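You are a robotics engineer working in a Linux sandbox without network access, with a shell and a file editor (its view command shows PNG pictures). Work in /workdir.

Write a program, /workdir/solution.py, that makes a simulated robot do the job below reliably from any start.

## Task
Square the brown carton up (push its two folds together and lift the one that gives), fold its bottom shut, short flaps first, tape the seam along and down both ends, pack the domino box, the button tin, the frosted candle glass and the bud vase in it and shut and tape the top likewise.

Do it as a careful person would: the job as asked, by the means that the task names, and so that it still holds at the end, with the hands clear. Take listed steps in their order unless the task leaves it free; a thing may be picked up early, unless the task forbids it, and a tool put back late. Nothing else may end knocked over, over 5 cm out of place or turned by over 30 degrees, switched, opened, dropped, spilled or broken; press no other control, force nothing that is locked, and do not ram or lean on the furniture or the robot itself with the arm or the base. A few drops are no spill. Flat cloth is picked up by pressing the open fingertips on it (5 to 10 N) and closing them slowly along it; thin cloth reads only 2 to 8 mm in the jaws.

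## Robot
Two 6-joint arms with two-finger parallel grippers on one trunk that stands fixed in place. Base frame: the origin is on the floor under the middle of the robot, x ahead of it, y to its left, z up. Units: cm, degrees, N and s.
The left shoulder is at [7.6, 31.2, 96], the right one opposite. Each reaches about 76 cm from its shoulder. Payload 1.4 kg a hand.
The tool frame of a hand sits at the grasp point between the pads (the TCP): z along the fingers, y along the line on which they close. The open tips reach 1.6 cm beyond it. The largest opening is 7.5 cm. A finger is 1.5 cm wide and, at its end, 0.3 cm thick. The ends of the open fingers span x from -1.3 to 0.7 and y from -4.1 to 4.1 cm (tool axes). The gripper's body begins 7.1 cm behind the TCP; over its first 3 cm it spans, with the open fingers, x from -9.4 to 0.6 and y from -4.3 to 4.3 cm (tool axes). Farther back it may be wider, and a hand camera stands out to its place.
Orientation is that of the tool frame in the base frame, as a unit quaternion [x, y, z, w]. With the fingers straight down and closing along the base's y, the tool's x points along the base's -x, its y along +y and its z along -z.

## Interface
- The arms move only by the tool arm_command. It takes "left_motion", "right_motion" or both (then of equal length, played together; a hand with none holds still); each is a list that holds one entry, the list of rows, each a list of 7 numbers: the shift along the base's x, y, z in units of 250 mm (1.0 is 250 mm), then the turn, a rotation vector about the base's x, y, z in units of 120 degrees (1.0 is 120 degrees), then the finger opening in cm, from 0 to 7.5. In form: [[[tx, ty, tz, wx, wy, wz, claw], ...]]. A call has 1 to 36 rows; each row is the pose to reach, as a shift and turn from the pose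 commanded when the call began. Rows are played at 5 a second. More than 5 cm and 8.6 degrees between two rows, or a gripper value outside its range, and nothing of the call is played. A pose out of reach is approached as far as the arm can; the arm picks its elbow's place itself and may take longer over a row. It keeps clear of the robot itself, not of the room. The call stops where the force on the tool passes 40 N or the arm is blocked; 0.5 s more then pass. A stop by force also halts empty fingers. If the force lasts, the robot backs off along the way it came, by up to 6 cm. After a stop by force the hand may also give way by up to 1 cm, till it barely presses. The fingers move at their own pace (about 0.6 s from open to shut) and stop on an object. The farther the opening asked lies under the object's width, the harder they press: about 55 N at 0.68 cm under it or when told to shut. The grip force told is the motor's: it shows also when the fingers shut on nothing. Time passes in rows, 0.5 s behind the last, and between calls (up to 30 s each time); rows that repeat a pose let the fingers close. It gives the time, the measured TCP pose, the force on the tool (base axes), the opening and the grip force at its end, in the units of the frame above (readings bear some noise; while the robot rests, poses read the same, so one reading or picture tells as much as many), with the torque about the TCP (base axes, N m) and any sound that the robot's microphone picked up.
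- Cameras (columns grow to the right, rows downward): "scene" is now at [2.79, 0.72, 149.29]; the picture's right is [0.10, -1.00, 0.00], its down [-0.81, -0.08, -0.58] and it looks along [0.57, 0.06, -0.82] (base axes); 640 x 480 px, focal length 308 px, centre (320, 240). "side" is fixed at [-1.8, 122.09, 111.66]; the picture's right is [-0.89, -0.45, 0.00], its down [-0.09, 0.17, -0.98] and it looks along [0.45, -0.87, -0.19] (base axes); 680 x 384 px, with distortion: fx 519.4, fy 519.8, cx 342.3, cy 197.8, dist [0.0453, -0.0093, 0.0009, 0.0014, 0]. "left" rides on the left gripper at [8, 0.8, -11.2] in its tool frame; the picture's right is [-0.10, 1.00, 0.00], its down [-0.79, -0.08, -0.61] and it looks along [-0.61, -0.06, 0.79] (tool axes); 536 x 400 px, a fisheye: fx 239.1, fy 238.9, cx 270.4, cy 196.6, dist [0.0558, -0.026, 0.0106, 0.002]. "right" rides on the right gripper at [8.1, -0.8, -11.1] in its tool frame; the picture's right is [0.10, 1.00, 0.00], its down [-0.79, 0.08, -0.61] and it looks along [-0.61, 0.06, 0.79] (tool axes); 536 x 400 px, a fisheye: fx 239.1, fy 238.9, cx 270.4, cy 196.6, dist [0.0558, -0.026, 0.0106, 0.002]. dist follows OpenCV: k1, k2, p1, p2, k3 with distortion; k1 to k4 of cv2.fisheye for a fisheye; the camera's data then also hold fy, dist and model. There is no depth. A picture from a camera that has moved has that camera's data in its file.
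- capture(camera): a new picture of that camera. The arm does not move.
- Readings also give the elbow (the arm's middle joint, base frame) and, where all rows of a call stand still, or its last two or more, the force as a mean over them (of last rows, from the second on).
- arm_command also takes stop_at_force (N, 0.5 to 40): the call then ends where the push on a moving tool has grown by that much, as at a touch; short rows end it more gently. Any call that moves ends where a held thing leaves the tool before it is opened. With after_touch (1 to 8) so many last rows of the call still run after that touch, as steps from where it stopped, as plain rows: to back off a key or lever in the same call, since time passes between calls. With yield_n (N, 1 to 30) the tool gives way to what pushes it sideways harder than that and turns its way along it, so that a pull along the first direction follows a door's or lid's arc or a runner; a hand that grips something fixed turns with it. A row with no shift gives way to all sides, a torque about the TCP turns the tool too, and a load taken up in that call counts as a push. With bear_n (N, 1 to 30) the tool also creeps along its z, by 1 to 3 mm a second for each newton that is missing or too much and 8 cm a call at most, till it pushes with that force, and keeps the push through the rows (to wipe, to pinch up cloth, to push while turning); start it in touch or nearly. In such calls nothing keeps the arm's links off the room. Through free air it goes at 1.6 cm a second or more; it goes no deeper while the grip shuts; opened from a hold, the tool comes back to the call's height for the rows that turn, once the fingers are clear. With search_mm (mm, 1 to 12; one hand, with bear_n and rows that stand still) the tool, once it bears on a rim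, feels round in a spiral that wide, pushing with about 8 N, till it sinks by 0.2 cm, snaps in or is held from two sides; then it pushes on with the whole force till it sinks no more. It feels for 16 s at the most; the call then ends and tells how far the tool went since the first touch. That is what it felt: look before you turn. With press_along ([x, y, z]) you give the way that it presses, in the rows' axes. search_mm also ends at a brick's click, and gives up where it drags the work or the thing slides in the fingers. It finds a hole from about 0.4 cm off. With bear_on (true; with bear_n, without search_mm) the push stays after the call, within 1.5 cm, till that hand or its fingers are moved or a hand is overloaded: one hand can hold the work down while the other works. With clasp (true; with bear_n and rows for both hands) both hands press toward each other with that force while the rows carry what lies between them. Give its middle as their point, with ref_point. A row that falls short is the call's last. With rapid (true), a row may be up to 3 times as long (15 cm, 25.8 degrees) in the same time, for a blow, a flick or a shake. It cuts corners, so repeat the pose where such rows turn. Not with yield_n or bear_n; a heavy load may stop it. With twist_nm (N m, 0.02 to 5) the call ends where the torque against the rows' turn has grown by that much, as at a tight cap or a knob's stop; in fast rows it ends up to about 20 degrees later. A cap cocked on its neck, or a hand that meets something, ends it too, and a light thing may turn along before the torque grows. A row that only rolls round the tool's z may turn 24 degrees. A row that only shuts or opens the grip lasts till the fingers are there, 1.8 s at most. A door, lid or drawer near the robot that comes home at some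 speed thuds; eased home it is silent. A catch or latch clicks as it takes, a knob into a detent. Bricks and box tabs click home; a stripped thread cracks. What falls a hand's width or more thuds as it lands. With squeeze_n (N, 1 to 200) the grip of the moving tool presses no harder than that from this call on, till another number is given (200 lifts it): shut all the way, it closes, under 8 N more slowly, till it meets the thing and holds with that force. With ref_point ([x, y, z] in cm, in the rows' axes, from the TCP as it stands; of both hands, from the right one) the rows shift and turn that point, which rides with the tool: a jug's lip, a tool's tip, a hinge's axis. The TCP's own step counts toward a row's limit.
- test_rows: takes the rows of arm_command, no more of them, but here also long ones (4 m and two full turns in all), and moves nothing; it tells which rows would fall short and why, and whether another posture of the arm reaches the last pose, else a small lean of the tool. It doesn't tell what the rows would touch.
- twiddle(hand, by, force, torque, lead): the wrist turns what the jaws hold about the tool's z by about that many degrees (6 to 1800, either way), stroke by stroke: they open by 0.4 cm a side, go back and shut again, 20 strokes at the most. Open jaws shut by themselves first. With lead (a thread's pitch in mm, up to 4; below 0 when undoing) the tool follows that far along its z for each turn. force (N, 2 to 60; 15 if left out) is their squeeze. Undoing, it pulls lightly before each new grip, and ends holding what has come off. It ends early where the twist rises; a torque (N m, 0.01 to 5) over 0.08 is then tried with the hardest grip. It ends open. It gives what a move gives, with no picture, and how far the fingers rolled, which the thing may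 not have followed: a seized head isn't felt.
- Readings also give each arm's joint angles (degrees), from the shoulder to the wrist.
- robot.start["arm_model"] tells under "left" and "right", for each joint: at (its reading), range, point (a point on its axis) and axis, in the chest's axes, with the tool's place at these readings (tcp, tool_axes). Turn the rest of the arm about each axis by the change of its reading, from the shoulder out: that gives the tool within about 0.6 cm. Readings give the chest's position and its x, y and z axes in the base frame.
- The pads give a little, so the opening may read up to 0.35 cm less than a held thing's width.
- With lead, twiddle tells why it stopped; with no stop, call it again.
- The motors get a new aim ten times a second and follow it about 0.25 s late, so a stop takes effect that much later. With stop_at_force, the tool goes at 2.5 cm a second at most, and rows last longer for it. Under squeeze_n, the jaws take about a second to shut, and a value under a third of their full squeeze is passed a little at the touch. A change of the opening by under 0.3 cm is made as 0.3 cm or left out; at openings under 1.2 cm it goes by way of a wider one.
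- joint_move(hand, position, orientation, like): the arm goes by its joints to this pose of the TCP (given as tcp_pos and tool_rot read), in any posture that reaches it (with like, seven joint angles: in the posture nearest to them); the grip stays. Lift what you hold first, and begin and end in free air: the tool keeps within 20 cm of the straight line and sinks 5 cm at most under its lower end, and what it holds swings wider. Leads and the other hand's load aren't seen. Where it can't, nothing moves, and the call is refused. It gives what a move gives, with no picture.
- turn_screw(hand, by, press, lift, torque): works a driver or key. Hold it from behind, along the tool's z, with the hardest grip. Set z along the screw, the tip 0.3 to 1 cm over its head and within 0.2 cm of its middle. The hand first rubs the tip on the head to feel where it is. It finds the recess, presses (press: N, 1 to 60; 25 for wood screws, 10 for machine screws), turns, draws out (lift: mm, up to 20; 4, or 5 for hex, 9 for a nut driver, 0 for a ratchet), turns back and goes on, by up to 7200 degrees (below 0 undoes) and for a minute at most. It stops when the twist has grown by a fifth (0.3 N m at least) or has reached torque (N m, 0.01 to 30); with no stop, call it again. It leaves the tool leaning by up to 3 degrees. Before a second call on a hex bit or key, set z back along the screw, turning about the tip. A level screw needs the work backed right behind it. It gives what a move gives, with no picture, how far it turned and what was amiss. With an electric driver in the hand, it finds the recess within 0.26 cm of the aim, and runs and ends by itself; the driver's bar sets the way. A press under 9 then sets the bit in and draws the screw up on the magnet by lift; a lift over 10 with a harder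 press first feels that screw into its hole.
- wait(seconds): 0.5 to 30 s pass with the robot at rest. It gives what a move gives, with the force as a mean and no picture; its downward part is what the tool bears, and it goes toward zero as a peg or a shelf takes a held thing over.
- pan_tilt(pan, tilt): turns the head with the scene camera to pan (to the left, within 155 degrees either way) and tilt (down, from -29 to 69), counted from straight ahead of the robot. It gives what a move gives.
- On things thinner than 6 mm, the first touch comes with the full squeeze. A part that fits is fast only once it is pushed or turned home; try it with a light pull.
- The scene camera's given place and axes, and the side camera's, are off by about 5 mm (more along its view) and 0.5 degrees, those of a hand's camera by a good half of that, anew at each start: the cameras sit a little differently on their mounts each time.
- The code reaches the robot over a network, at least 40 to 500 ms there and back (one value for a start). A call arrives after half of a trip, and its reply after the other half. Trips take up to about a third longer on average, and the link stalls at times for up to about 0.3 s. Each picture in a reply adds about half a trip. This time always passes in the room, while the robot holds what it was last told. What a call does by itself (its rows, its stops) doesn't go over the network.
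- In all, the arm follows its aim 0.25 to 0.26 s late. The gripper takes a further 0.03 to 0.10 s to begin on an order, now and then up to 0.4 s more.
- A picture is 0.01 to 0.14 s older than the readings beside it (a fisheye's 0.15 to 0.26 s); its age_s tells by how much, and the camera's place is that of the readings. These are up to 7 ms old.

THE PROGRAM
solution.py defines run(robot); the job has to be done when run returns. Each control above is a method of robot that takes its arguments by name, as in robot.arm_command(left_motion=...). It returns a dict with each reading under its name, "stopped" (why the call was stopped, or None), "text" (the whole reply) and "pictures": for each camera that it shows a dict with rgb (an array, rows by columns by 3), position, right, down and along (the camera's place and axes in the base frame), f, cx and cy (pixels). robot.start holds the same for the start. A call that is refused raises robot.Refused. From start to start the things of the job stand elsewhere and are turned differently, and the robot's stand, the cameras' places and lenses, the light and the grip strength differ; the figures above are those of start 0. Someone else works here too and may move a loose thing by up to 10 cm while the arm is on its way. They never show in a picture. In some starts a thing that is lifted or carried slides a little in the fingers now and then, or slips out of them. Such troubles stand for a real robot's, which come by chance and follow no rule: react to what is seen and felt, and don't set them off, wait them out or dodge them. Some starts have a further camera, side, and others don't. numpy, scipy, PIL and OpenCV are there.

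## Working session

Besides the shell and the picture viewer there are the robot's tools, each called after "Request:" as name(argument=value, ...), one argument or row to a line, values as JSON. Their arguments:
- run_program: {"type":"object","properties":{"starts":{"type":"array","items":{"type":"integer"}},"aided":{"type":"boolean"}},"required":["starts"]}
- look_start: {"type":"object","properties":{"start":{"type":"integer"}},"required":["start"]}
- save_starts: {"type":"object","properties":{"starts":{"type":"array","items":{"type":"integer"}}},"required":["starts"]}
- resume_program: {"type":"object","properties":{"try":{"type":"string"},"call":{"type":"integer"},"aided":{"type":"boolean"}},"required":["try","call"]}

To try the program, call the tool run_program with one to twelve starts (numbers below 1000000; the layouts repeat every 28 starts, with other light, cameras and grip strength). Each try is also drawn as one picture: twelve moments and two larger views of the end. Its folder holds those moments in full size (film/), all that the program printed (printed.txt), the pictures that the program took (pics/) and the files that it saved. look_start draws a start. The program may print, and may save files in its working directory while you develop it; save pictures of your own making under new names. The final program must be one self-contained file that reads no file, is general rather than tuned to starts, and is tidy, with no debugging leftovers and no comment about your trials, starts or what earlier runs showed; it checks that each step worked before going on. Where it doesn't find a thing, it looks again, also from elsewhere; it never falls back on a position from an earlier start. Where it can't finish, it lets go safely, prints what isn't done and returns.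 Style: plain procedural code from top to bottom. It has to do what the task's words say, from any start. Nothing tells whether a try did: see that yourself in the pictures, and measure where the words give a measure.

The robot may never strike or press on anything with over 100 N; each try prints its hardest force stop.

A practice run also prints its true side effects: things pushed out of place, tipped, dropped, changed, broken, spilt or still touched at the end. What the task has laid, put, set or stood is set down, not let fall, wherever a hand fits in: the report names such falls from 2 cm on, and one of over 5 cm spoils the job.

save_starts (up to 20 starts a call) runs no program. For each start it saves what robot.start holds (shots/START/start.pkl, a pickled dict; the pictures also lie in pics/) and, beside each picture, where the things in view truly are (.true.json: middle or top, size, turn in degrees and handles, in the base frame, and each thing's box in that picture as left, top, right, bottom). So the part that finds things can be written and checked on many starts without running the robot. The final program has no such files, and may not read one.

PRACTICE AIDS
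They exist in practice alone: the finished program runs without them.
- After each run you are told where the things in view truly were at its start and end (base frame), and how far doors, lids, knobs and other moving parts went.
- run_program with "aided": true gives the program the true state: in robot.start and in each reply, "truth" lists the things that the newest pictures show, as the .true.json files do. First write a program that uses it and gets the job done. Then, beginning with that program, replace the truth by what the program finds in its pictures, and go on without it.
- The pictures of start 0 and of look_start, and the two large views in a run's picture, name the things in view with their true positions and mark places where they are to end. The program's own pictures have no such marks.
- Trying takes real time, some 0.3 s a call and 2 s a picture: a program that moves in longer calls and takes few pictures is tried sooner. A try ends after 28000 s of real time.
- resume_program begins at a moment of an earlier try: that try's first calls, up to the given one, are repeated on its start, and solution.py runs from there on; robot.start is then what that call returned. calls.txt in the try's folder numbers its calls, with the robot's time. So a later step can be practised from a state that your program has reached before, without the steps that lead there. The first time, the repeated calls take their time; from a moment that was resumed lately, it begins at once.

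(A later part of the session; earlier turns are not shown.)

```bash
cd /workdir && cat src/30_world.py src/32_vision.py
```

```text
# ---------------------------------------------------------------- what stands on the table

SIZE = {
    'domino box': (11.0, 5.0, 3.4), 'button tin': (8.5, 5.2, 3.4), 'frosted candle glass': (5.4, 5.4, 6.4),
    'bud vase': (4.8, 4.8, 7.2), 'tape gun': (30.7, 12.5, 5.8), 'tall shaker': (7.6, 3.9, 9.5),
    'short shaker': (6.0, 3.9, 5.5), 'leaflet': (1.0, 42.0, 29.7),
}
WORLD = {}      # for each thing that has been found: its middle and its turn
EDGES = {}      # the table's near, right and left edge
PACKED = []     # the things that are in the carton
PLACES = {}     # where the carton is to be for each kind of work
CARTON = {}     # how the carton was last seen

# How the carton's axes (across, along, toward the end being worked on) lie in each of its stances.
LYING = np.column_stack([Z, Y, -X])
STANDING = np.eye(3)
ON_END = np.column_stack([-Y, Z, -X])
FLAT = 88.7     # the shear of the flat carton


def block_of(name):
    (middle, turn), size = WORLD[name], vec(*SIZE[name])
    axes = rot(Z, turn) @ rot(Y, 30 * (name == 'leaflet'))
    return vec(*middle[:2], TABLE) + axes[:, 2] * size[2] / 2, axes, size / 2


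def is_round(name):
    return SIZE[name][0] == SIZE[name][1]


def inside_table(p):
    return np.min([p[0] - EDGES['near'], p[1] - EDGES['right'], EDGES['left'] - p[1]], axis=0)


# ---------------------------------------------------------------- seeing

# Redness and blueness against the table's green, the least and the most brightness, and the spread of the hue.
COLOURS = {
    'card': (0.415, -0.12, -2.0, 1.2, 0.05), 'red': (1.1, 0.0, -1.5, 1.0, 0.15), 'blue': (-0.1, 0.55, -1.5, 0.8, 0.2),
    'orange': (0.65, -0.52, -1.2, 0.8, 0.13), 'grey': (0.19, 0.17, -0.45, 1.0, 0.04), 'beige': (0.21, 0.07, -0.2, 0.7, 0.04),
    'white': (0.24, 0.12, 0.55, 2.0, 0.08),
}
GREEN = {}      # the table's colour in each camera
OFFSET = np.zeros(3)    # what is to be added to places seen by the scene camera to get the arms' places


def project(pic, points):
    """The pixels at which a picture shows these points."""
    x, y, z = np.moveaxis((points - pic['position']) @ pic['axes'], -1, 0)
    if pic.get('model') == 'fisheye':
        r = np.hypot(x, y) + 1e-9
        a = np.minimum(np.arctan2(r, z), 1.6)
        scale = a * np.polyval([*pic['dist'][3::-1], 1], a * a) / r
    else:
        scale = 1 / np.maximum(z, 1e-3)
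    return np.stack([pic['cx'] + pic['f'] * x * scale, pic['cy'] + pic['f'] * y * scale], -1)


def read_picture(camera, pic):
    """Adds to a picture each pixel's redness, blueness and brightness against the table's."""
    logs = np.log(cv2.GaussianBlur(pic['rgb'].astype(np.float32), (0, 0), 0.7) + 4)
    red, green, blue = np.moveaxis(logs, -1, 0)
    table = (red - green < -0.08) & (np.abs(blue - green + 0.15) < 0.2) & (green > 3.5)
    if table.sum() > 4000 or camera not in GREEN:
        GREEN[camera] = np.median(logs[table], axis=0) if table.any() else np.log(vec(76, 92, 79))
    red, green, blue = np.moveaxis(logs - GREEN[camera].astype(np.float32), -1, 0)
    return dict(pic, tints=np.dstack([red - green, blue - green, (red + green + blue) / 3, np.ones_like(red)]),
                cx=pic['cx'] - 0.5, cy=pic['cy'] - 0.5,
                axes=np.column_stack([pic['right'], pic['down'], pic['along']]),
                position=vec(*pic['position']) + OFFSET * (camera == 'scene'))


def picture(camera):
    return read_picture(camera, call('capture', camera=camera)['pictures'][camera])


def likeness(tints, colour):
    """For each pixel: 1 where it has the colour, -1 where it shows the table, 0 where it shows something else."""
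    u, v, dim, bright, spread = COLOURS[colour]
    redness, blueness, light, free = np.moveaxis(tints, -1, 0)
    part = (redness * u + blueness * v) / (u * u + v * v)
    astray = np.hypot(redness - np.clip(part, -0.3, 1.35) * u, blueness - np.clip(part, -0.3, 1.35) * v)
    fits = np.clip(2 - astray / np.maximum(spread * part, 0.06), 0, 1) * np.where(part < 0.5, light < 0.4, (light > dim) & (light < bright))
    return np.clip(4 * part - 2, -1, 1) * fits * free


def from_above(pic, image, level, step=1.0):
    """The image laid on a level over the table, with the place of each of its cells."""
    places = np.stack([*np.mgrid[14:100:step, -78:64:step], np.full(np.mgrid[14:100:step, -78:64:step][0].shape, level)], -1)
    pixels = project(pic, places).astype(np.float32)
    return cv2.remap(image.astype(np.float32), pixels[..., 0], pixels[..., 1], cv2.INTER_LINEAR), places


def zoomed(pic, points, margin, size):
    """The part of a picture that shows these points and a margin around them, enlarged to a given size."""
    pixels = project(pic, np.vstack([points + margin * way for way in (X, -X, Y, -Y)]))
    low, high = np.maximum(pixels.min(0), -50), np.minimum(pixels.max(0), 700)
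    scale = size / max((high - low).max(), 10)
    shape = np.maximum((high - low) * scale, 4).astype(int)
    tints = cv2.warpAffine(pic['tints'], np.column_stack([np.eye(2), -low]) * scale, tuple(shape.tolist()))
    return dict(pic, tints=tints, f=pic['f'] * scale, cx=(pic['cx'] - low[0]) * scale, cy=(pic['cy'] - low[1]) * scale)


def paint(pic, parts):
    """An image that holds in each pixel the number of the last of these convex parts that covers it."""
    labels = np.zeros(pic['tints'].shape[:2], np.uint8)
    for number, points in enumerate(parts, 1):
        hull = cv2.convexHull(np.clip(project(pic, points) * 16, -1e6, 1e6).astype(np.int32))
        cv2.fillConvexPoly(labels, hull, number, shift=4)
    return labels


def climb(worth, start, steps, rounds=4):
    """Changes numbers by ever smaller steps for as long as their worth grows."""
    best, value = np.array(start, float), worth(start)
    for level in range(rounds):
        for _ in range(8):
            before = value
            for change in np.diag(steps)[np.nonzero(steps)] / 2 ** level:
                for trial in (best + change, best - change):
                    new = worth(trial)
                    if new > value:
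                        best, value = trial, new
                        break
            if value == before:
                break
    return best, value


def brick(size, middle):
    return np.array(list(itertools.product((-0.5, 0.5), repeat=3))) * size + middle


def rounded(*rings, middle=(0, 0)):
    """Points on level rings (radius, height)."""
    return np.array([(middle[0] + r * cos(a), middle[1] + r * sin(a), z) for r, z in rings for a in range(0, 360, 20)])


def shape_of(name):
    """The coloured convex parts of a thing, as it stands on the table."""
    length, width, height = SIZE[name]
    if name == 'tape gun':
        return [('red', brick((12.6, 2.0, 3.6), (-9.0, -1.75, 2.9))), ('orange', rounded((5.3, 0.6), (5.3, 5.4), middle=(3.5, 0.8))),
                ('red', rounded((3.4, 5.6), middle=(3.5, 0.8)))]
    if name == 'bud vase':
        return [('orange', rounded((1.7, 0), (2.4, 1.5), (2.4, 3.0), (1.3, 5.0))), ('orange', rounded((1.2, 5.0), (1.4, 7.1)))]
    if name == 'frosted candle glass':
        return [('grey', rounded((2.2, 0.6), (2.75, 6.6)))]
    if name == 'leaflet':
        return [('white', brick((0, width, height), (0, 0, height / 2)) @ rot(Y, 30).T)]
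    if 'shaker' in name:
        return [('beige', np.vstack([rounded((1.6, 0.3), (2.2, height - 0.4), middle=(end * (length / 2 - 1.7), 0)) for end in (1, -1)]))]
    return [('red' if name == 'domino box' else 'blue', brick(SIZE[name], (0, 0, height / 2)))]


def placed(shape, x, y, turn):
    return [points @ rot(Z, turn).T + vec(x, y, TABLE) for _, points in shape]


def fit_thing(pic, name, place, turns=(0,), reach=4.0):
    """Fits a thing's outline near a place. Gives how well it shows there (1 at best), and its place."""
    shape = shape_of(name)
    starts = [vec(*place[0][:2], place[1] + turn) for turn in turns]
    view = zoomed(pic, np.vstack([part for start in starts for part in placed(shape, *start)]), reach, 150)
    maps = [likeness(view['tints'], colour) for colour, _ in shape]

    def worth(numbers):
        labels = paint(view, placed(shape, *numbers))
        return sum(like[labels == number].sum() for number, like in enumerate(maps, 1))
    steps = vec(1.6, 1.6, 0 if is_round(name) else 12)
    best = max((climb(worth, start, steps, 2) for start in starts), key=lambda found: found[1])[0]
    best, value = climb(worth, best, steps / 4, 3)
    inside = paint(view, placed(shape, *best)) > 0
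    rim = ndimage.binary_dilation(inside, iterations=8) & ~ndimage.binary_dilation(inside, iterations=3)
    spill = np.clip(np.max(maps, axis=0), 0, 1)[rim].mean() if rim.any() else 1
    return value / max(inside.sum(), 200) - spill, (best[:2], best[2])


def find_thing(pic, name):
    """Tries the likeliest spots on the table for a thing. Gives how well it shows at the best one, and its place."""
    colour, points = shape_of(name)[name == 'tape gun']
    middle = points.mean(0)
    like, places = from_above(pic, likeness(pic['tints'], colour), TABLE + middle[2])
    blur = min(SIZE[name][1] / 3, 8)
    blobs = ndimage.gaussian_filter(np.maximum(like, 0), blur) - ndimage.gaussian_filter(np.maximum(like, 0), 2 * blur)
    peaks = (blobs == ndimage.maximum_filter(blobs, 5)) & (inside_table(np.moveaxis(places, -1, 0)) > -1)
    turns = [0] if is_round(name) or name == 'leaflet' else range(0, 360 if name == 'tape gun' else 180, 45)
    found = [fit_thing(pic, name, WORLD[name])] if name in WORLD else []
    if not found or found[0][0] < 0.65:
        for spot in places[peaks][np.argsort(-blobs[peaks])[:3]]:
            found += [fit_thing(pic, name, (spot - rot(Z, turn) @ middle, turn), reach=6) for turn in turns]
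    return max(found, key=lambda one: one[0], default=(0, None))


def claim(pic, parts):
    """Marks the pixels of something that has been found, so that they count for nothing else."""
    pic['tints'][ndimage.binary_dilation(paint(pic, parts) > 0), 3] = 0


def find_edges(pic):
    green, places = from_above(pic, np.hypot(pic['tints'][..., 0], pic['tints'][..., 1]) < 0.1, TABLE, 0.5)
    top = places[ndimage.binary_opening(green > 0.5, iterations=2)]
    if len(top) < 4000:
        raise Trouble('the table is not to be seen')
    EDGES.update(near=np.percentile(top[:, 0], 0.3), right=np.percentile(top[:, 1], 0.2), left=np.percentile(top[:, 1], 99.8))


def carton_panels(numbers):
    """The corners of the carton's walls and flaps, and its middle, for x, y, turn, shear and four flap angles."""
    x, y, turn, shear, *flaps = numbers
    across, along = 7.67 * vec(cos(shear), sin(shear), 0), 11.17 * Y
    panels = []
    for middle, half, height, angle in zip((across, -across, along, -along), (along, along, across, across), (5.1, 5.1, 4.7, 4.7), flaps):
        out = unit(np.cross(half, Z))
        out *= np.sign(out @ middle)
        middle, narrow = middle + 0.17 * out, half - 0.2 * unit(half)
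        low, high = middle - height * Z, middle + height * Z
        rim = high + 7.5 * (cos(angle) * Z - sin(angle) * out)
        foot = low - 7.5 * (out if CARTON['shut'] else Z)
        panels += [(low - half, low + half, high + half, high - half), (high - narrow, high + narrow, rim + narrow, rim - narrow),
                   (low - narrow, low + narrow, foot + narrow, foot - narrow)]
    panels = np.array(panels) @ (rot(Z, turn) @ CARTON['stance']).T
    mid = vec(x, y, TABLE - panels[..., 2].min())
    return panels + mid, mid


def carton_numbers():
    return vec(*CARTON['mid'][:2], CARTON['turn'], CARTON['shear'], *CARTON['flaps'])


def fit_carton(pic, start, steps, reach=5.0):
    """Fits the carton's outline and the edges between its panels. Gives how well it shows (1 at best), and its numbers."""
    view = zoomed(pic, carton_panels(start)[0].reshape(-1, 3), reach, 260)
    card, tape = likeness(view['tints'], 'card'), likeness(view['tints'], 'orange')
    like = np.where(tape > 0, np.maximum(tape, card), card)
    if 'leaflet' in WORLD:
        behind = paint(view, placed(shape_of('leaflet'), *WORLD['leaflet'][0], WORLD['leaflet'][1])) > 0
        like[behind] -= np.maximum(likeness(view['tints'], 'white'), 0)[behind] + 0.2 * (like[behind] <= 0)
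    weight, light = np.maximum(card, 0), np.clip(view['tints'][..., 2], -0.4, 0.7)
    layers = [(like - 8 * weight * light ** 2).ravel(), weight.ravel(), (weight * light).ravel()]

    def labels(numbers):
        panels = carton_panels(numbers)[0]
        middles = panels.mean(1)
        return paint(view, panels[np.argsort(middles[:, 2] - np.linalg.norm(middles - pic['position'], axis=1))])

    def worth(numbers):
        each = labels(numbers).ravel()
        gain, area, total = (np.bincount(each, layer, 13)[1:] for layer in layers)
        return gain.sum() + 8 * (total ** 2 / (area + 1e-3)).sum() - 3 * np.abs((numbers - start)[3:]).sum()
    best = climb(worth, start, steps * (np.arange(8) < 3), 2)[0]
    best = climb(worth, best, steps * np.where(np.arange(8) < 3, 0.5, 1), 5)[0]
    inside = labels(best) > 0
    rim = ndimage.binary_dilation(inside, iterations=8) & ~ndimage.binary_dilation(inside, iterations=3)
    return like[inside].sum() / max(inside.sum(), 200) - 2 * np.maximum(like, 0)[rim].mean(), best


def keep_carton(numbers):
    panels, mid = carton_panels(numbers)
    CARTON.update(mid=mid, turn=numbers[2], shear=numbers[3], flaps=list(numbers[4:]))
    corners = (panels.reshape(-1, 3) - mid) @ rot(Z, numbers[2])
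    WORLD['carton'] = (mid + rot(Z, numbers[2]) @ (corners.max(0) + corners.min(0)) / 2, numbers[2])
    SIZE['carton'] = tuple(np.ptp(corners, axis=0))
    return mid, rot(Z, numbers[2])


def carton_steps():
    """The first steps by which the carton's numbers are tried: those that are fixed have none."""
    flat, locked = abs(CARTON['shear']) > 80, CARTON['shut'] or max(CARTON['flaps'][2:]) > 70
    return vec(2, 2, 6, 0 if flat or locked else 6, *[12 if CARTON['stance'] is STANDING else 0] * 4)


def see_carton(**expected):
    """Looks where the carton is, near where it should be. Gives its middle and its axes."""
    CARTON.update(expected)
    pic, start = picture('scene'), carton_numbers()
    shows, best = fit_carton(pic, start, carton_steps())
    if shows < 0.7:
        for x, y, turn in itertools.product((-6, 0, 6), (-6, 0, 6), (-20, 0, 20)):
            shows, best = max((shows, best), fit_carton(pic, start + vec(x, y, turn, 0, 0, 0, 0, 0), carton_steps()), key=lambda one: one[0])
            if shows > 0.75:
                break
    if shows < 0.5:
        raise Trouble('the carton is not as it should be')
    return keep_carton(best)


def find_flat(pic):
    """Finds the flat carton. Its bottom flaps are those that leave the short wall on the left in the upper layer."""
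    like, places = from_above(pic, likeness(pic['tints'], 'card'), TABLE + 0.7, 0.5)
    patches = ndimage.label(ndimage.binary_opening(like > 0.3, iterations=3) & (inside_table(np.moveaxis(places, -1, 0)) > -2)
                            & (places[..., 0] < EDGES['near'] + 60))[0]
    if not patches.any():
        return False
    middle, size, turn = cv2.minAreaRect(places[patches == np.bincount(patches.ravel())[1:].argmax() + 1][:, :2].astype(np.float32))
    CARTON.update(stance=LYING, shut=False, shear=-FLAT, flaps=[0, 0, 0, 0])
    shows, best = fit_carton(pic, vec(*middle, wrap(turn + 90 * (size[0] > size[1]), 180), -FLAT, 0, 0, 0, 0), carton_steps())
    mid, A = keep_carton(best)
    spots = mid + 0.3 * Z + np.arange(-11, 11.1, 0.5)[:, None, None] * A[:, 0] + np.arange(-6, 6.01, 0.1)[:, None] * A[:, 1]
    pixels = project(pic, spots).astype(np.float32)
    light = cv2.remap(pic['tints'][..., 2], pixels[..., 0], pixels[..., 1], cv2.INTER_LINEAR).mean(0)
    groove = (light[:-14] + light[14:]) / 2 - light[7:-7]
    if groove[:40].max() > groove[-40:].max():
        keep_carton(best + vec(0, 0, wrap(best[2] + 180) - best[2], 0, 0, 0, 0, 0))
    print('flat', shows, groove[:40].max() * 100, groove[-40:].max() * 100)
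    return shows > 0.7


def look():
    """Finds all that stands on the table. Gives the names of the things that show well."""
    pic, shown = picture('scene'), []
    if not EDGES:
        find_edges(pic)
    for name in ('leaflet', 'carton', 'tape gun', 'domino box', 'button tin', 'bud vase', 'tall shaker', 'short shaker', 'frosted candle glass'):
        if name == 'carton':
            if CARTON or find_flat(pic):
                claim(pic, carton_panels(carton_numbers())[0])
                shown.append(name)
        elif name not in PACKED:
            shows, place = find_thing(pic, name)
            if shows > (0.35 if name == 'leaflet' else 0.45):
                WORLD[name] = (place[0], 0 if is_round(name) else place[1])
                claim(pic, placed(shape_of(name), *place[0], place[1]))
                shown.append(name)
    return shown


def look_for(*names):
    """Looks till these things show well, also with the head turned and the hands drawn farther back."""
    for pan, out in ((0, 0), (15, 10), (-15, 10)):
        if out:
            move(**{hand: (vec(30 - out, (42 + out) * SIDE[hand], 108), leaning(X, 10), AIM[hand][2]) for hand in SIDE})
            call('pan_tilt', pan=pan, tilt=55)
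        missing = set(names) - set(look())
        if out:
            call('pan_tilt', pan=0, tilt=55)
        if not missing:
            return
    raise Trouble('not found: ' + ', '.join(missing))


def calibrate():
    """Shows the scene camera both hands' fingertips, to learn how far off it sees things."""
    middle = vec(*PLACES['folding'], TABLE + 13)
    ways = {hand: tips_at(hand, middle + 8 * SIDE[hand] * Y, leaning(-SIDE[hand] * Y, 42), 5) for hand in SIDE}
    move(**{hand: swing(hand, (ways[hand][0] + 9 * Z, *ways[hand][1:])) + [ways[hand]] for hand in SIDE})
    pic, found = picture('scene'), []
    for hand in SIDE:
        p, R = pose(hand)
        edge = ((0.6, 1.6, 0.3), (-0.8, 1.6, 0.3), (-2.3, 0, 0.75), (-7.0, -4.8, 2.0), (0.6, -4.8, 2.0))
        fingers = [p + np.array([(x, side * (opening(hand) / 2 + y), z) for x, z, thick in edge for y in (0, thick)]) @ R.T
                   for side in (1, -1)]
        view = zoomed(pic, p + brick((5, 5, 3), (-1, 0, 0.5)) @ R.T, 2, 200)
        redness, blueness, light, _ = np.moveaxis(view['tints'], -1, 0)
        dark = np.clip((blueness - 0.06) * 15, -1, 1) * (light < 0.5)
        off, value = climb(lambda off: dark[paint(view, [finger + vec(*off, 0) for finger in fingers]) > 0].sum(), (0, 0), vec(1, 1), 5)
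        print('calibrate', hand, off, value / max((dark > 0).sum(), 1) * 10)
        found.append(off)
    if np.linalg.norm(found[0] - found[1]) < 1.5:
        OFFSET[:2] -= np.mean(found, axis=0)
    move(**{hand: shifted(hand, 9 * Z) for hand in SIDE})
    rest('left', 'right')
```

```bash
cd /workdir && cat src/40_carton.py src/42_turn.py src/45_tape.py
```

```text
# ---------------------------------------------------------------- making up the carton

def drag(middle, to, spin):
    """Presses on the flat carton with both hands and slides it over the table."""
    def spot(hand, f):
        return middle + f * (to - middle) + rot(Z, (f - 0.5) * spin) @ Y * 10 * SIDE[hand]

    def hand_at(hand, f, up=0.0, down=0.0, pull=0.0):
        push = pull * unit(spot(hand, 1) - spot(hand, 0)) - down * Z
        return tips_at(hand, spot(hand, f) + (1.0 + up) * Z, leaning(rot(Z, -30 * SIDE[hand]) @ X, 22), 0, push)
    move(**{hand: swing(hand, hand_at(hand, 0, up=16)) for hand in SIDE})
    move(**{hand: hand_at(hand, 0, up=2.5) for hand in SIDE})
    move(**{hand: hand_at(hand, 0, down=6) for hand in SIDE}, speed=4)
    move(**{hand: [hand_at(hand, f, down=6, pull=5.5) for f in (0, 0.25, 0.5, 0.75, 1)] for hand in SIDE}, speed=7)
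    move(**{hand: [hand_at(hand, 1, down=4), hand_at(hand, 1, up=2), hand_at(hand, 1, up=16)] for hand in SIDE}, speed=15)


def square_up(middle, A, widths):
    """Pushes the two folds together, lifts the right one, and bends the walls on so that they stay open.

    The lower finger of each hand rests on the table, so the opening sets the height at which the upper one meets
    its fold. Tells whether the carton gave."""
    along = A[:, 1]
    R = {hand: A @ rot(X, -28 * SIDE[hand]) @ DOWN for hand in SIDE}
    width = dict(zip(SIDE, widths))

    def before(hand, up):
        return tips_at(hand, middle + SIDE[hand] * (20.5 + 0.44 * width[hand]) * along + up * Z, R[hand], width[hand])

    def pushing(hand, p, push):
        return (*loaded(hand, p, R[hand], push), width[hand])

    def slide(angle):
        return -along * np.interp(angle, (20, 80), (0, 9))

    def arc(angle):
        return right + slide(angle) + 15 * (along * (1 - cos(angle)) + Z * sin(angle))

    def squeeze(*steps):
        move(left=[pushing('left', left + slide(angle), -force * along - 3 * Z) for angle, force in steps],
             right=[pushing('right', arc(angle), force * unit(left + slide(angle) - arc(angle))) for angle, force in steps],
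             speed=7)
        return np.linalg.norm(tips('left') - tips('right'))
    move(**{hand: swing(hand, before(hand, 17)) for hand in SIDE})
    move(**{hand: before(hand, 2.4) for hand in SIDE})
    move(**{hand: before(hand, -0.4) for hand in SIDE}, speed=3)
    left, right = (pose(hand)[0] - SIDE[hand] * 2.0 * along for hand in SIDE)
    move(left=pushing('left', left, -9 * along - 3 * Z), right=pushing('right', right, 9 * along - 3 * Z), speed=5)
    span = np.linalg.norm(tips('left') - tips('right'))
    after = squeeze((2, 16), (5, 24), (12, 24), (22, 15), (32, 10), (44, 7), (56, 6)); angles(); print('span', span, after)
    if after > span - 2.2:
        squeeze((30, 8), (10, 8), (0, 8), (0, 0))
        move(**{hand: [before(hand, 0.5), before(hand, 17)] for hand in SIDE}, speed=10)
        return False
    squeeze((70, 4), (80, 4)); angles()
    move(right=pushing('right', arc(88), 2 * along - 11 * Z), speed=8)
    p = pose('left')[0]
    move(left=[(p + A @ by, R['left'], width['left']) for by in (vec(0, 2, 1), vec(0, 4, 12), vec(-6, 12, 20))], speed=12)
    steps = ((96, 2, 17), (106, 1, 15), (118, 0, 9), (130, 0, 6), (137, 0, 5))
    move(right=[pushing('right', arc(angle), force * along - down * Z) for angle, force, down in steps], speed=6); angles()
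    steps = ((120, 0.5), (105, 0.5), (90, 0.5), (75, 0.5), (60, 7))
    move(right=[pushing('right', arc(angle) + up * Z, 0 * Z) for angle, up in steps], speed=8); angles()
    return True


def flap_grip(root, A, slope, lean):
    """The right hand's pose on the flap that points to the robot from root and rises by slope."""
    d = A @ rot(Y, slope) @ X
    return root - 5.0 * d, frame(d * cos(lean) + A[:, 1] * sin(lean), d)


def stand_up(root, A, to):
    """Pinches the upper bottom flap of the lying carton and stands it bottom up. The hand keeps its hold."""
    p, R = flap_grip(root, A, 42, 45)

    def under(back, up):
        return root + A @ vec(-back, 0, up) - 1.6 * R[:, 2] + 3.75 * A @ rot(Y, 42) @ Z, R, 7.5
    move(right=swing('right', under(10.5, 6)))
    move(right=[under(10, -2), under(6.5, -1.8), (p + 0.5 * Z, R, 7.5)], speed=7); angles()
    grip('right', 0); angles()
    end = vec(*to[:2], TABLE + 17.7) + 7.67 * X
    move(right=[(*flap_grip(root + 5 * Z, A, 65, 45), 0), (*flap_grip(end + vec(-8, 0, 6), np.eye(3), 90, 45), 0),
                (*flap_grip(end + vec(-1, 0, 3), np.eye(3), 95, 45), 0)], speed=8, turn=30); angles()
    move(right=[(*flap_grip(end + by, np.eye(3), slope, 45), 0) for by, slope in ((vec(-1, 0, 1), 95), (-0.3 * Z, 92))], speed=4); angles()


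# ---------------------------------------------------------------- folding flaps

def hinge(mid, A, side):
    """The middle of an upper flap's crease, and the way out from it."""
    return mid + A @ (side * vec(7.67, 11.17, 0)) + Z * (5.1 if side[0] else 4.7), A @ side


def astride(hand, root, out, toward, lean, width, up=5.0, roll=0.0, push=(0, 0, 0)):
    """The pose with a finger on either side of a standing flap, rolled inward about its crease."""
    Q = rot(np.cross(out, Z), roll)
    return tips_at(hand, root + up * Q[:, 2], Q @ leaning(toward, lean), width, push)


def facing(hand, root, out, inward, up, lean, sideways=0.0, down=0.0, width=4.0):
    """The pose of a hand that comes from outside a wall, with its fingertips so far inward and up from the crease."""
    return tips_at(hand, root - inward * out + up * Z, leaning(-out, lean), width, -sideways * out - down * Z)


def on_flap(hand, root, out, angle, lean, force, width=4.0):
    """The pose with the fingertips on a flap that is folded in by angle."""
    c, s = cos(angle), sin(angle)
    return facing(hand, root, out, 5.5 * s - 0.5 * c, 5.5 * c + 0.5 * s, lean, force * c, force * s, width)


def fold_first(mid):
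    """With the right hand still on the far flap: sets the walls square, and folds the left flap, which keeps them so."""
    root, out = hinge(mid, np.eye(3), Y)
    flap = ('left', root + 1.5 * X, out, X, 44)
    ajar = ('left', root + 1.5 * X + 2 * out, out, X, 44, 7.5)
    move(left=swing('left', astride(*ajar, up=12)))
    move(left=astride(*ajar), speed=10)
    move(left=[astride(*flap, 4), astride(*flap, 2)], speed=4)
    grip('left', 0, 40); angles()
    move(left=[astride(*flap, 0, roll=roll) for roll in (13, 26, 38, 48)], speed=6, turn=25); angles()
    move(left=[astride(*flap, 0, roll=22), astride(*flap, 4, roll=20), astride(*flap, 4, up=12, roll=10)], speed=8); angles()
    move(left=[facing('left', root + 3.5 * X, out, 0, 11, 45, width=0), facing('left', root + 3.5 * X, out, 0.7, 6, 45, width=0)])
    move(left=facing('left', root + 6.8 * X, out, 1.0, 5.8, 45, width=0), speed=5); angles()
    steps = ((30, 45, 2, 6.7), (45, 45, 3, 6.4), (60, 42, 4, 5.8), (75, 40, 4, 5), (92, 38, 4, 4), (110, 33, 4, 3))
    for angle, lean, force, far in steps:
        move(left=on_flap('left', root + far * X, out, angle, lean, force, 0), speed=5); angles()
    move(left=[on_flap('left', root + 3 * X, out, 60, 40, 0, 0), facing('left', root, out, -3, 10, 45)], speed=12); angles()


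def fold(hand, mid, A, side, lean=42):
    """Pushes a flap over with one hand while the other, at this lean, backs the opposite wall."""
    other, (root, out), wall = OTHER[hand], hinge(mid, A, side), hinge(mid, A, -side)
    above, beside = facing(other, *wall, -4.5, 11, lean, width=6), facing(other, *wall, -3, -1.2, lean, width=6)
    move(**{hand: swing(hand, facing(hand, root, out, -6, 11, 25)), other: swing(other, above)})
    move(**{hand: facing(hand, root, out, -5.5, 5.4, 20), other: beside})
    steps = ((-2.2, 5, 18, 1, 0), (-1, 5, 18, 5, 1), (0.5, 5, 18, 7, 2), (2, 5, 20, 7, 3), (3.5, 4, 28, 6, 5),
             (4.8, 2.5, 35, 3, 7), (5.3, 0.3, 38, 0, 8))
    for step in steps:
        move(**{hand: facing(hand, root, out, *step), other: facing(other, *wall, -0.5, -1.2, lean, max(0.5, step[3] - 1), width=6)}, speed=5); angles()
    move(**{hand: [on_flap(hand, root, out, 50, 45, 0), facing(hand, root, out, -2, 11, 45)], other: [beside, above]}, speed=12)
    angles()


def crease_down(mid, A, left_too):
    """Bends the short flaps far down, so that they stay nearly level."""
    flaps = {hand: (hand, *hinge(mid, A, SIDE[hand] * Y)) for hand in SIDE}
    move(**{hand: swing(hand, facing(*flaps[hand], 1, 10, 40)) for hand in SIDE})
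    steps = ((35, 42, 0), (60, 40, 1), (80, 38, 3), (97, 36, 4), (115, 30, 4), (135, 22, 4), (152, 15, 4))
    move(right=[on_flap(*flaps['right'], *step) for step in steps],
         left=[on_flap(*flaps['left'], *step) for step in (steps if left_too else steps[:4])], speed=6); angles()
    steps = ((110, 30, 0), (80, 36, 0), (40, 40, 0))
    move(right=[on_flap(*flaps['right'], *step) for step in steps] + [facing(*flaps['right'], -4, 12, 40)],
         left=[on_flap(*flaps['left'], *step) for step in (steps if left_too else steps[1:2] + steps[1:])] + [facing(*flaps['left'], -4, 12, 40)], speed=12); angles()


def turn_carton(mid, A, to, B):
    """Pinches the near long flap with the left hand, and slides and turns the carton over the table."""
    def pinch(f, width, up=5.0):
        Q = turned(f * rotvec(B @ A.T)) @ A
        root, out = hinge(mid + f * (to - mid), Q, -X)
        return astride('left', root + 4 * Q[:, 1], out, -Q[:, 1], 42, width, up)
    move(left=swing('left', pinch(0, 7, 11)))
    move(left=pinch(0, 7, 4), speed=8)
    grip('left', 0, 40); angles()
    move(left=[pinch(f, 0, 4.2) for f in (0.25, 0.5, 0.75, 1)], speed=8, turn=25); angles()
    grip('left', 5); angles()
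    move(left=pinch(1, 5, 12), speed=10)


def catch_short(mid, A):
    """Keeps the left flap down with one hand, and rolls the far flap in over it with the other."""
    short, (root, out) = ('left', *hinge(mid, A, Y)), hinge(mid, A, X)
    flap = ('right', root - 7.5 * A[:, 1], out, A[:, 1], 62)
    move(left=swing('left', facing(*short, 1, 10, 45)), right=swing('right', astride(*flap, 7, 11)))
    move(left=[on_flap(*short, *step) for step in ((45, 48, 0), (75, 46, 1), (88, 45, 2))], right=astride(*flap, 7, 4.5), speed=7); angles()
    grip('right', 0, 200); angles()
    for roll in (20, 40, 55, 64):
        move(right=astride(*flap, 0, 4.5, roll, push=-3 * Z - 2 * out), speed=6, turn=25); angles()
    move(right=[astride(*flap, 0, 4.5, 36), astride(*flap, 3, 4.5, 34), astride(*flap, 3, 12, 25)], speed=8); angles()
    move(left=[on_flap(*short, 60, 45, 0), facing(*short, -3, 11, 45)], speed=10); angles()


# ---------------------------------------------------------------- turning the carton over

def on_corner(hand, at, Q, pitch, gap, push):
    """The pose with the outer pad on a long wall, so far from the point at; the other finger is before the end wall."""
    s = SIDE[hand]
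    B = Q @ rot(Y, pitch) @ rot(Z, -42 * s)
    R = frame(B[:, 0], -B[:, 2])
    tip = at + s * gap * Q[:, 1]
    p = tip - 1.6 * B[:, 0] - 3.0 * s * B[:, 1]
    return (*loaded(hand, p, R, push * (0.1 * Z - s * Q[:, 1]), R.T @ (tip - p)), 6.0)


def tip_over(mid, A, to):
    """Lifts the near end of the bottom-up carton between both hands, and stands the carton on its far end."""
    Q = A @ rot(Z, -90)
    ahead = Q[:, 0]

    def go(*steps, **how):
        move(**{hand: [on_corner(hand, at, Q, *step) for at, *step in steps] for hand in SIDE}, **how)
    start, end = mid - 7.3 * ahead + 0.5 * Z, vec(*to[:2], TABLE + 18.7)
    move(**{hand: swing(hand, on_corner(hand, start - 3 * ahead + 12 * Z, Q, 45, 11, 0)) for hand in SIDE})
    go((start - 3 * ahead + 3 * Z, 22, 10, 0), speed=12)
    go((start - 2.5 * ahead + 0.5 * Z, 16, 9.7, 0), speed=6)
    go(*[(start + 0.5 * ahead, 14, gap, push) for gap, push in ((9, 0), (7.9, 0), (7.9, 4))], speed=4); body()
    for f, up in ((0.1, 4), (0.3, 7), (0.5, 8), (0.75, 6), (1, 2.5)):
        go((start + f * (end - start) + up * Z, 14 + 76 * f, 7.9, 4.5), speed=8, turn=25); body()
    go((end - 0.5 * Z, 90, 7.9, 4), speed=4); body()
    go((end, 90, 7.9, 0), (end + Z, 90, 10, 0), (end + 9 * Z, 70, 14, 0), speed=6); body()


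def set_upright(root, A, to):
    """Pinches the upper short flap of the carton that stands on its end, and sets the carton on its bottom."""
    p, R = flap_grip(root, A, 8, 35)
    back = p - 7 * R[:, 2]
    move(right=swing('right', (back + 6 * Z, R, 7.5)))
    move(right=[(back + 0.5 * Z, R, 7.5), (p + 0.5 * Z, R, 7.5)], speed=8); body()
    grip('right', 0); body()
    B, half = rot(Z, -90), rot(Z, (bearing(A[:, 0]) - 90) / 2)
    end = vec(*to[:2], TABLE + 10.05) + 11.17 * B[:, 0]
    steps = ((root + 5 * Z, A, 20), ((root + end) / 2 + 10 * Z, half, 60), (end + 6 * Z, B, 95))
    for step in steps:
        move(right=(*flap_grip(*step, 35), 0), speed=8, turn=30); body()
    move(right=(*flap_grip(end - 0.4 * Z, B, 92, 35), 0), speed=4); body()
    grip('right', 4)
    move(right=shifted('right', 8 * Z), speed=10); body()


# ---------------------------------------------------------------- the tape gun

# Points in the gun's own axes: toward its nose, toward its roll, and up as it lies on the table.
BUTT = vec(-8.5, -1.72, -0.7)
HANDLE = vec(-5.3, -1.72, -0.7)
BALANCE = vec(3.0, -0.5, 0)
ROLLER = vec(14.1, -5.1, 0)
WORKING = rot(Y, -10) @ DOWN @ rot(Z, 180)      # the tool's axes in the working grip
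GUN_LEVEL = TABLE + 2.6


def gun_grasp(place, point, axes):
    B = rot(Z, place[1])
    return vec(*place[0][:2], GUN_LEVEL) + B @ point, B @ axes


def lift_gun(point, axes):
    p, R = gun_grasp(WORLD['tape gun'], point, axes)
    move(right=swing('right', hover('right', p, R, 6.5)) + [(p + 5 * Z, R, 6.5)])
    settle('right'); snap('right')
    move(right=(p, R, 6.5), speed=5)
    print('gun width', grip('right', 0, 200)); tell('gun')
    LOAD['right'] = (5.5, axes.T @ (BALANCE - point))
    move(right=[(p + up * Z, R, 0) for up in (0.5, 4)], speed=6); tell('gun')


def lay_gun(place, point, axes):
    p, R = gun_grasp(place, point, axes)
    move(right=(p + 3 * Z, R, 0), speed=10, turn=30)
    move(right=(p, R, 0), speed=4); tell('gun')
    LOAD['right'] = EMPTY
    move(right=(p, R, 0))
    grip('right', 6.5)
    move(right=[(p + 6 * Z, R, 6.5), hover('right', p, R, 6.5)], speed=15); tell('gun')
    WORLD['tape gun'] = place


def gun_at(mid, A, spot, tilt, ahead=0.0, down=0.0):
    """The pose with the roller at a spot (across, along, up) of the carton, pushing along the seam and down."""
    nose, roll = A @ vec(0, -cos(tilt), -sin(tilt)), A @ vec(0, -sin(tilt), cos(tilt))
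    B = np.column_stack([nose, roll, np.cross(nose, roll)])
    push = ahead * A[:, 1] - down * Z
    return (*loaded('right', mid + A @ spot + B @ (HANDLE - ROLLER), B @ WORKING, push, WORKING.T @ (ROLLER - HANDLE)), 0)


def roller_now(mid, A):
    p, R = pose('right')
    return A.T @ (p + R @ WORKING.T @ (ROLLER - HANDLE) - mid)


def pressing(mid, A, tip, out, down, width):
    """The left hand's pose on the carton's top, coming from the side out."""
    return tips_at('left', mid + A @ tip, leaning(-A @ out, 47), width, -down * Z)


def tape(mid, A):
    """Holds the flaps shut and runs the gun up the far end, along the seam and down the near end."""
    trim, aside = np.zeros(3), np.zeros(3)

    def go(along, up, tilt, ahead=0.0, down=0.0, free=(0, 0)):
        spot = vec(0, along, up) + aside
        words = move(right=gun_at(mid, A, spot + trim, tilt, ahead, down), speed=5, turn=20)
        at = roller_now(mid, A)
        trim[:] += np.clip(spot - at, -2, 2) * vec(0.4, *free) * vec(1, 0.6, 0.6)
        roll_log((along, up, tilt, ahead, down), at, trim, words)
        return at

    def hold(along, up, down, width):
        return pressing(mid, A, vec(0, along, up), rot(Z, -24) @ Y, down, width)

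    def beside(across, up, down):
        return pressing(mid, A, vec(across, -2, up), X, down, 6)
    move(right=[shifted('right', 18 * Z)], speed=12)
    move(right=swing('right', gun_at(mid, A, vec(0, -15, 14), 80)), left=swing('left', hold(6, 16, 0, 7.5)), speed=12, turn=30)
    snap('scene')
    move(left=[hold(6, 9.5, 0, 7.5), hold(6, 7.5, 10, 7.5), hold(6, 6, 16, 6), hold(6, 6, 18, 5.5)], speed=6); angles()
    go(-10.5, 8.5, 80)
    go(-10.5, 8.0, 80)
    snap('left'); snap('scene'); mark('aim')
    aside[0] = true_aside(mid, A)
    go(-15, 7, 82)
    go(-14.5, 0, 84)
    go(-14, -0.5, 84, free=(0, 1))
    at, up = go(-12.6, -0.5, 84, 7), -0.5
    while at[2] < 2.2 and up < 8:
        up += 1
        at = go(-12.6, up, 84, 7)
    while at[2] < 5.8 and up < 12:
        at = go(-12.6, up, 83, 1.5)
        up += 0.8
    for _ in range(4):
        if go(-9.6, 6.9, 80, 0, 0.5, (1, 0))[1] > -9.9:
            break
    go(-9.4, 6.7, 77, 0, 4, (1, 0))
    go(-9.2, 6.7, 75, 0, 8, (1, 0))
    go(-6, 6.7, 73, 0, 9, (1, 0))
    go(-3, 6.7, 72, 0, 9, (1, 0))
    snap('left'); snap('scene'); mark('half')
    move(left=[hold(7, 6, 0, 5.5), hold(8, 8.5, 0, 5.5)], speed=8); angles()
    move(left=[shifted('left', 12 * A[:, 0], 6), beside(13, 10, 0)])
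    move(left=[beside(6, 8, 0), beside(6, 6, 0), beside(6, 6, 22)], speed=6); angles()
    go(3, 6.7, 55, 0, 9, (1, 0))
    go(7, 6.7, 46, 0, 9, (1, 0))
    go(10.4, 6.7, 41, 0, 9, (1, 0))
    snap('scene')
    for _ in range(5):
        if go(12.8, 6.7, 40, 0, 2, (1, 0))[1] > 12.5:
            break
    for _ in range(5):
        if go(12.8, 3.8, 38, free=(0, 1))[2] < 4.4:
            break
    go(12.6, 3.6, 38, -7, 0, (0, 1))
    for up in (1.5, 0.2, 0.2, 0.2):
        if go(12.6, up, 41, -7, 0, (0, 1))[2] < 0.7:
            break
    for tilt in (46, 51):
        go(12.6, 0.3, tilt, -6)
    trim[:] = 0
    go(16, 2, 50)
    move(right=[gun_at(mid, A, vec(0, 17, 13), 55), gun_at(mid, A, vec(-22, 12, 16), 55)], speed=12)
    move(left=[beside(6, 6, 0), beside(9, 14, 0)], speed=8); angles()
```

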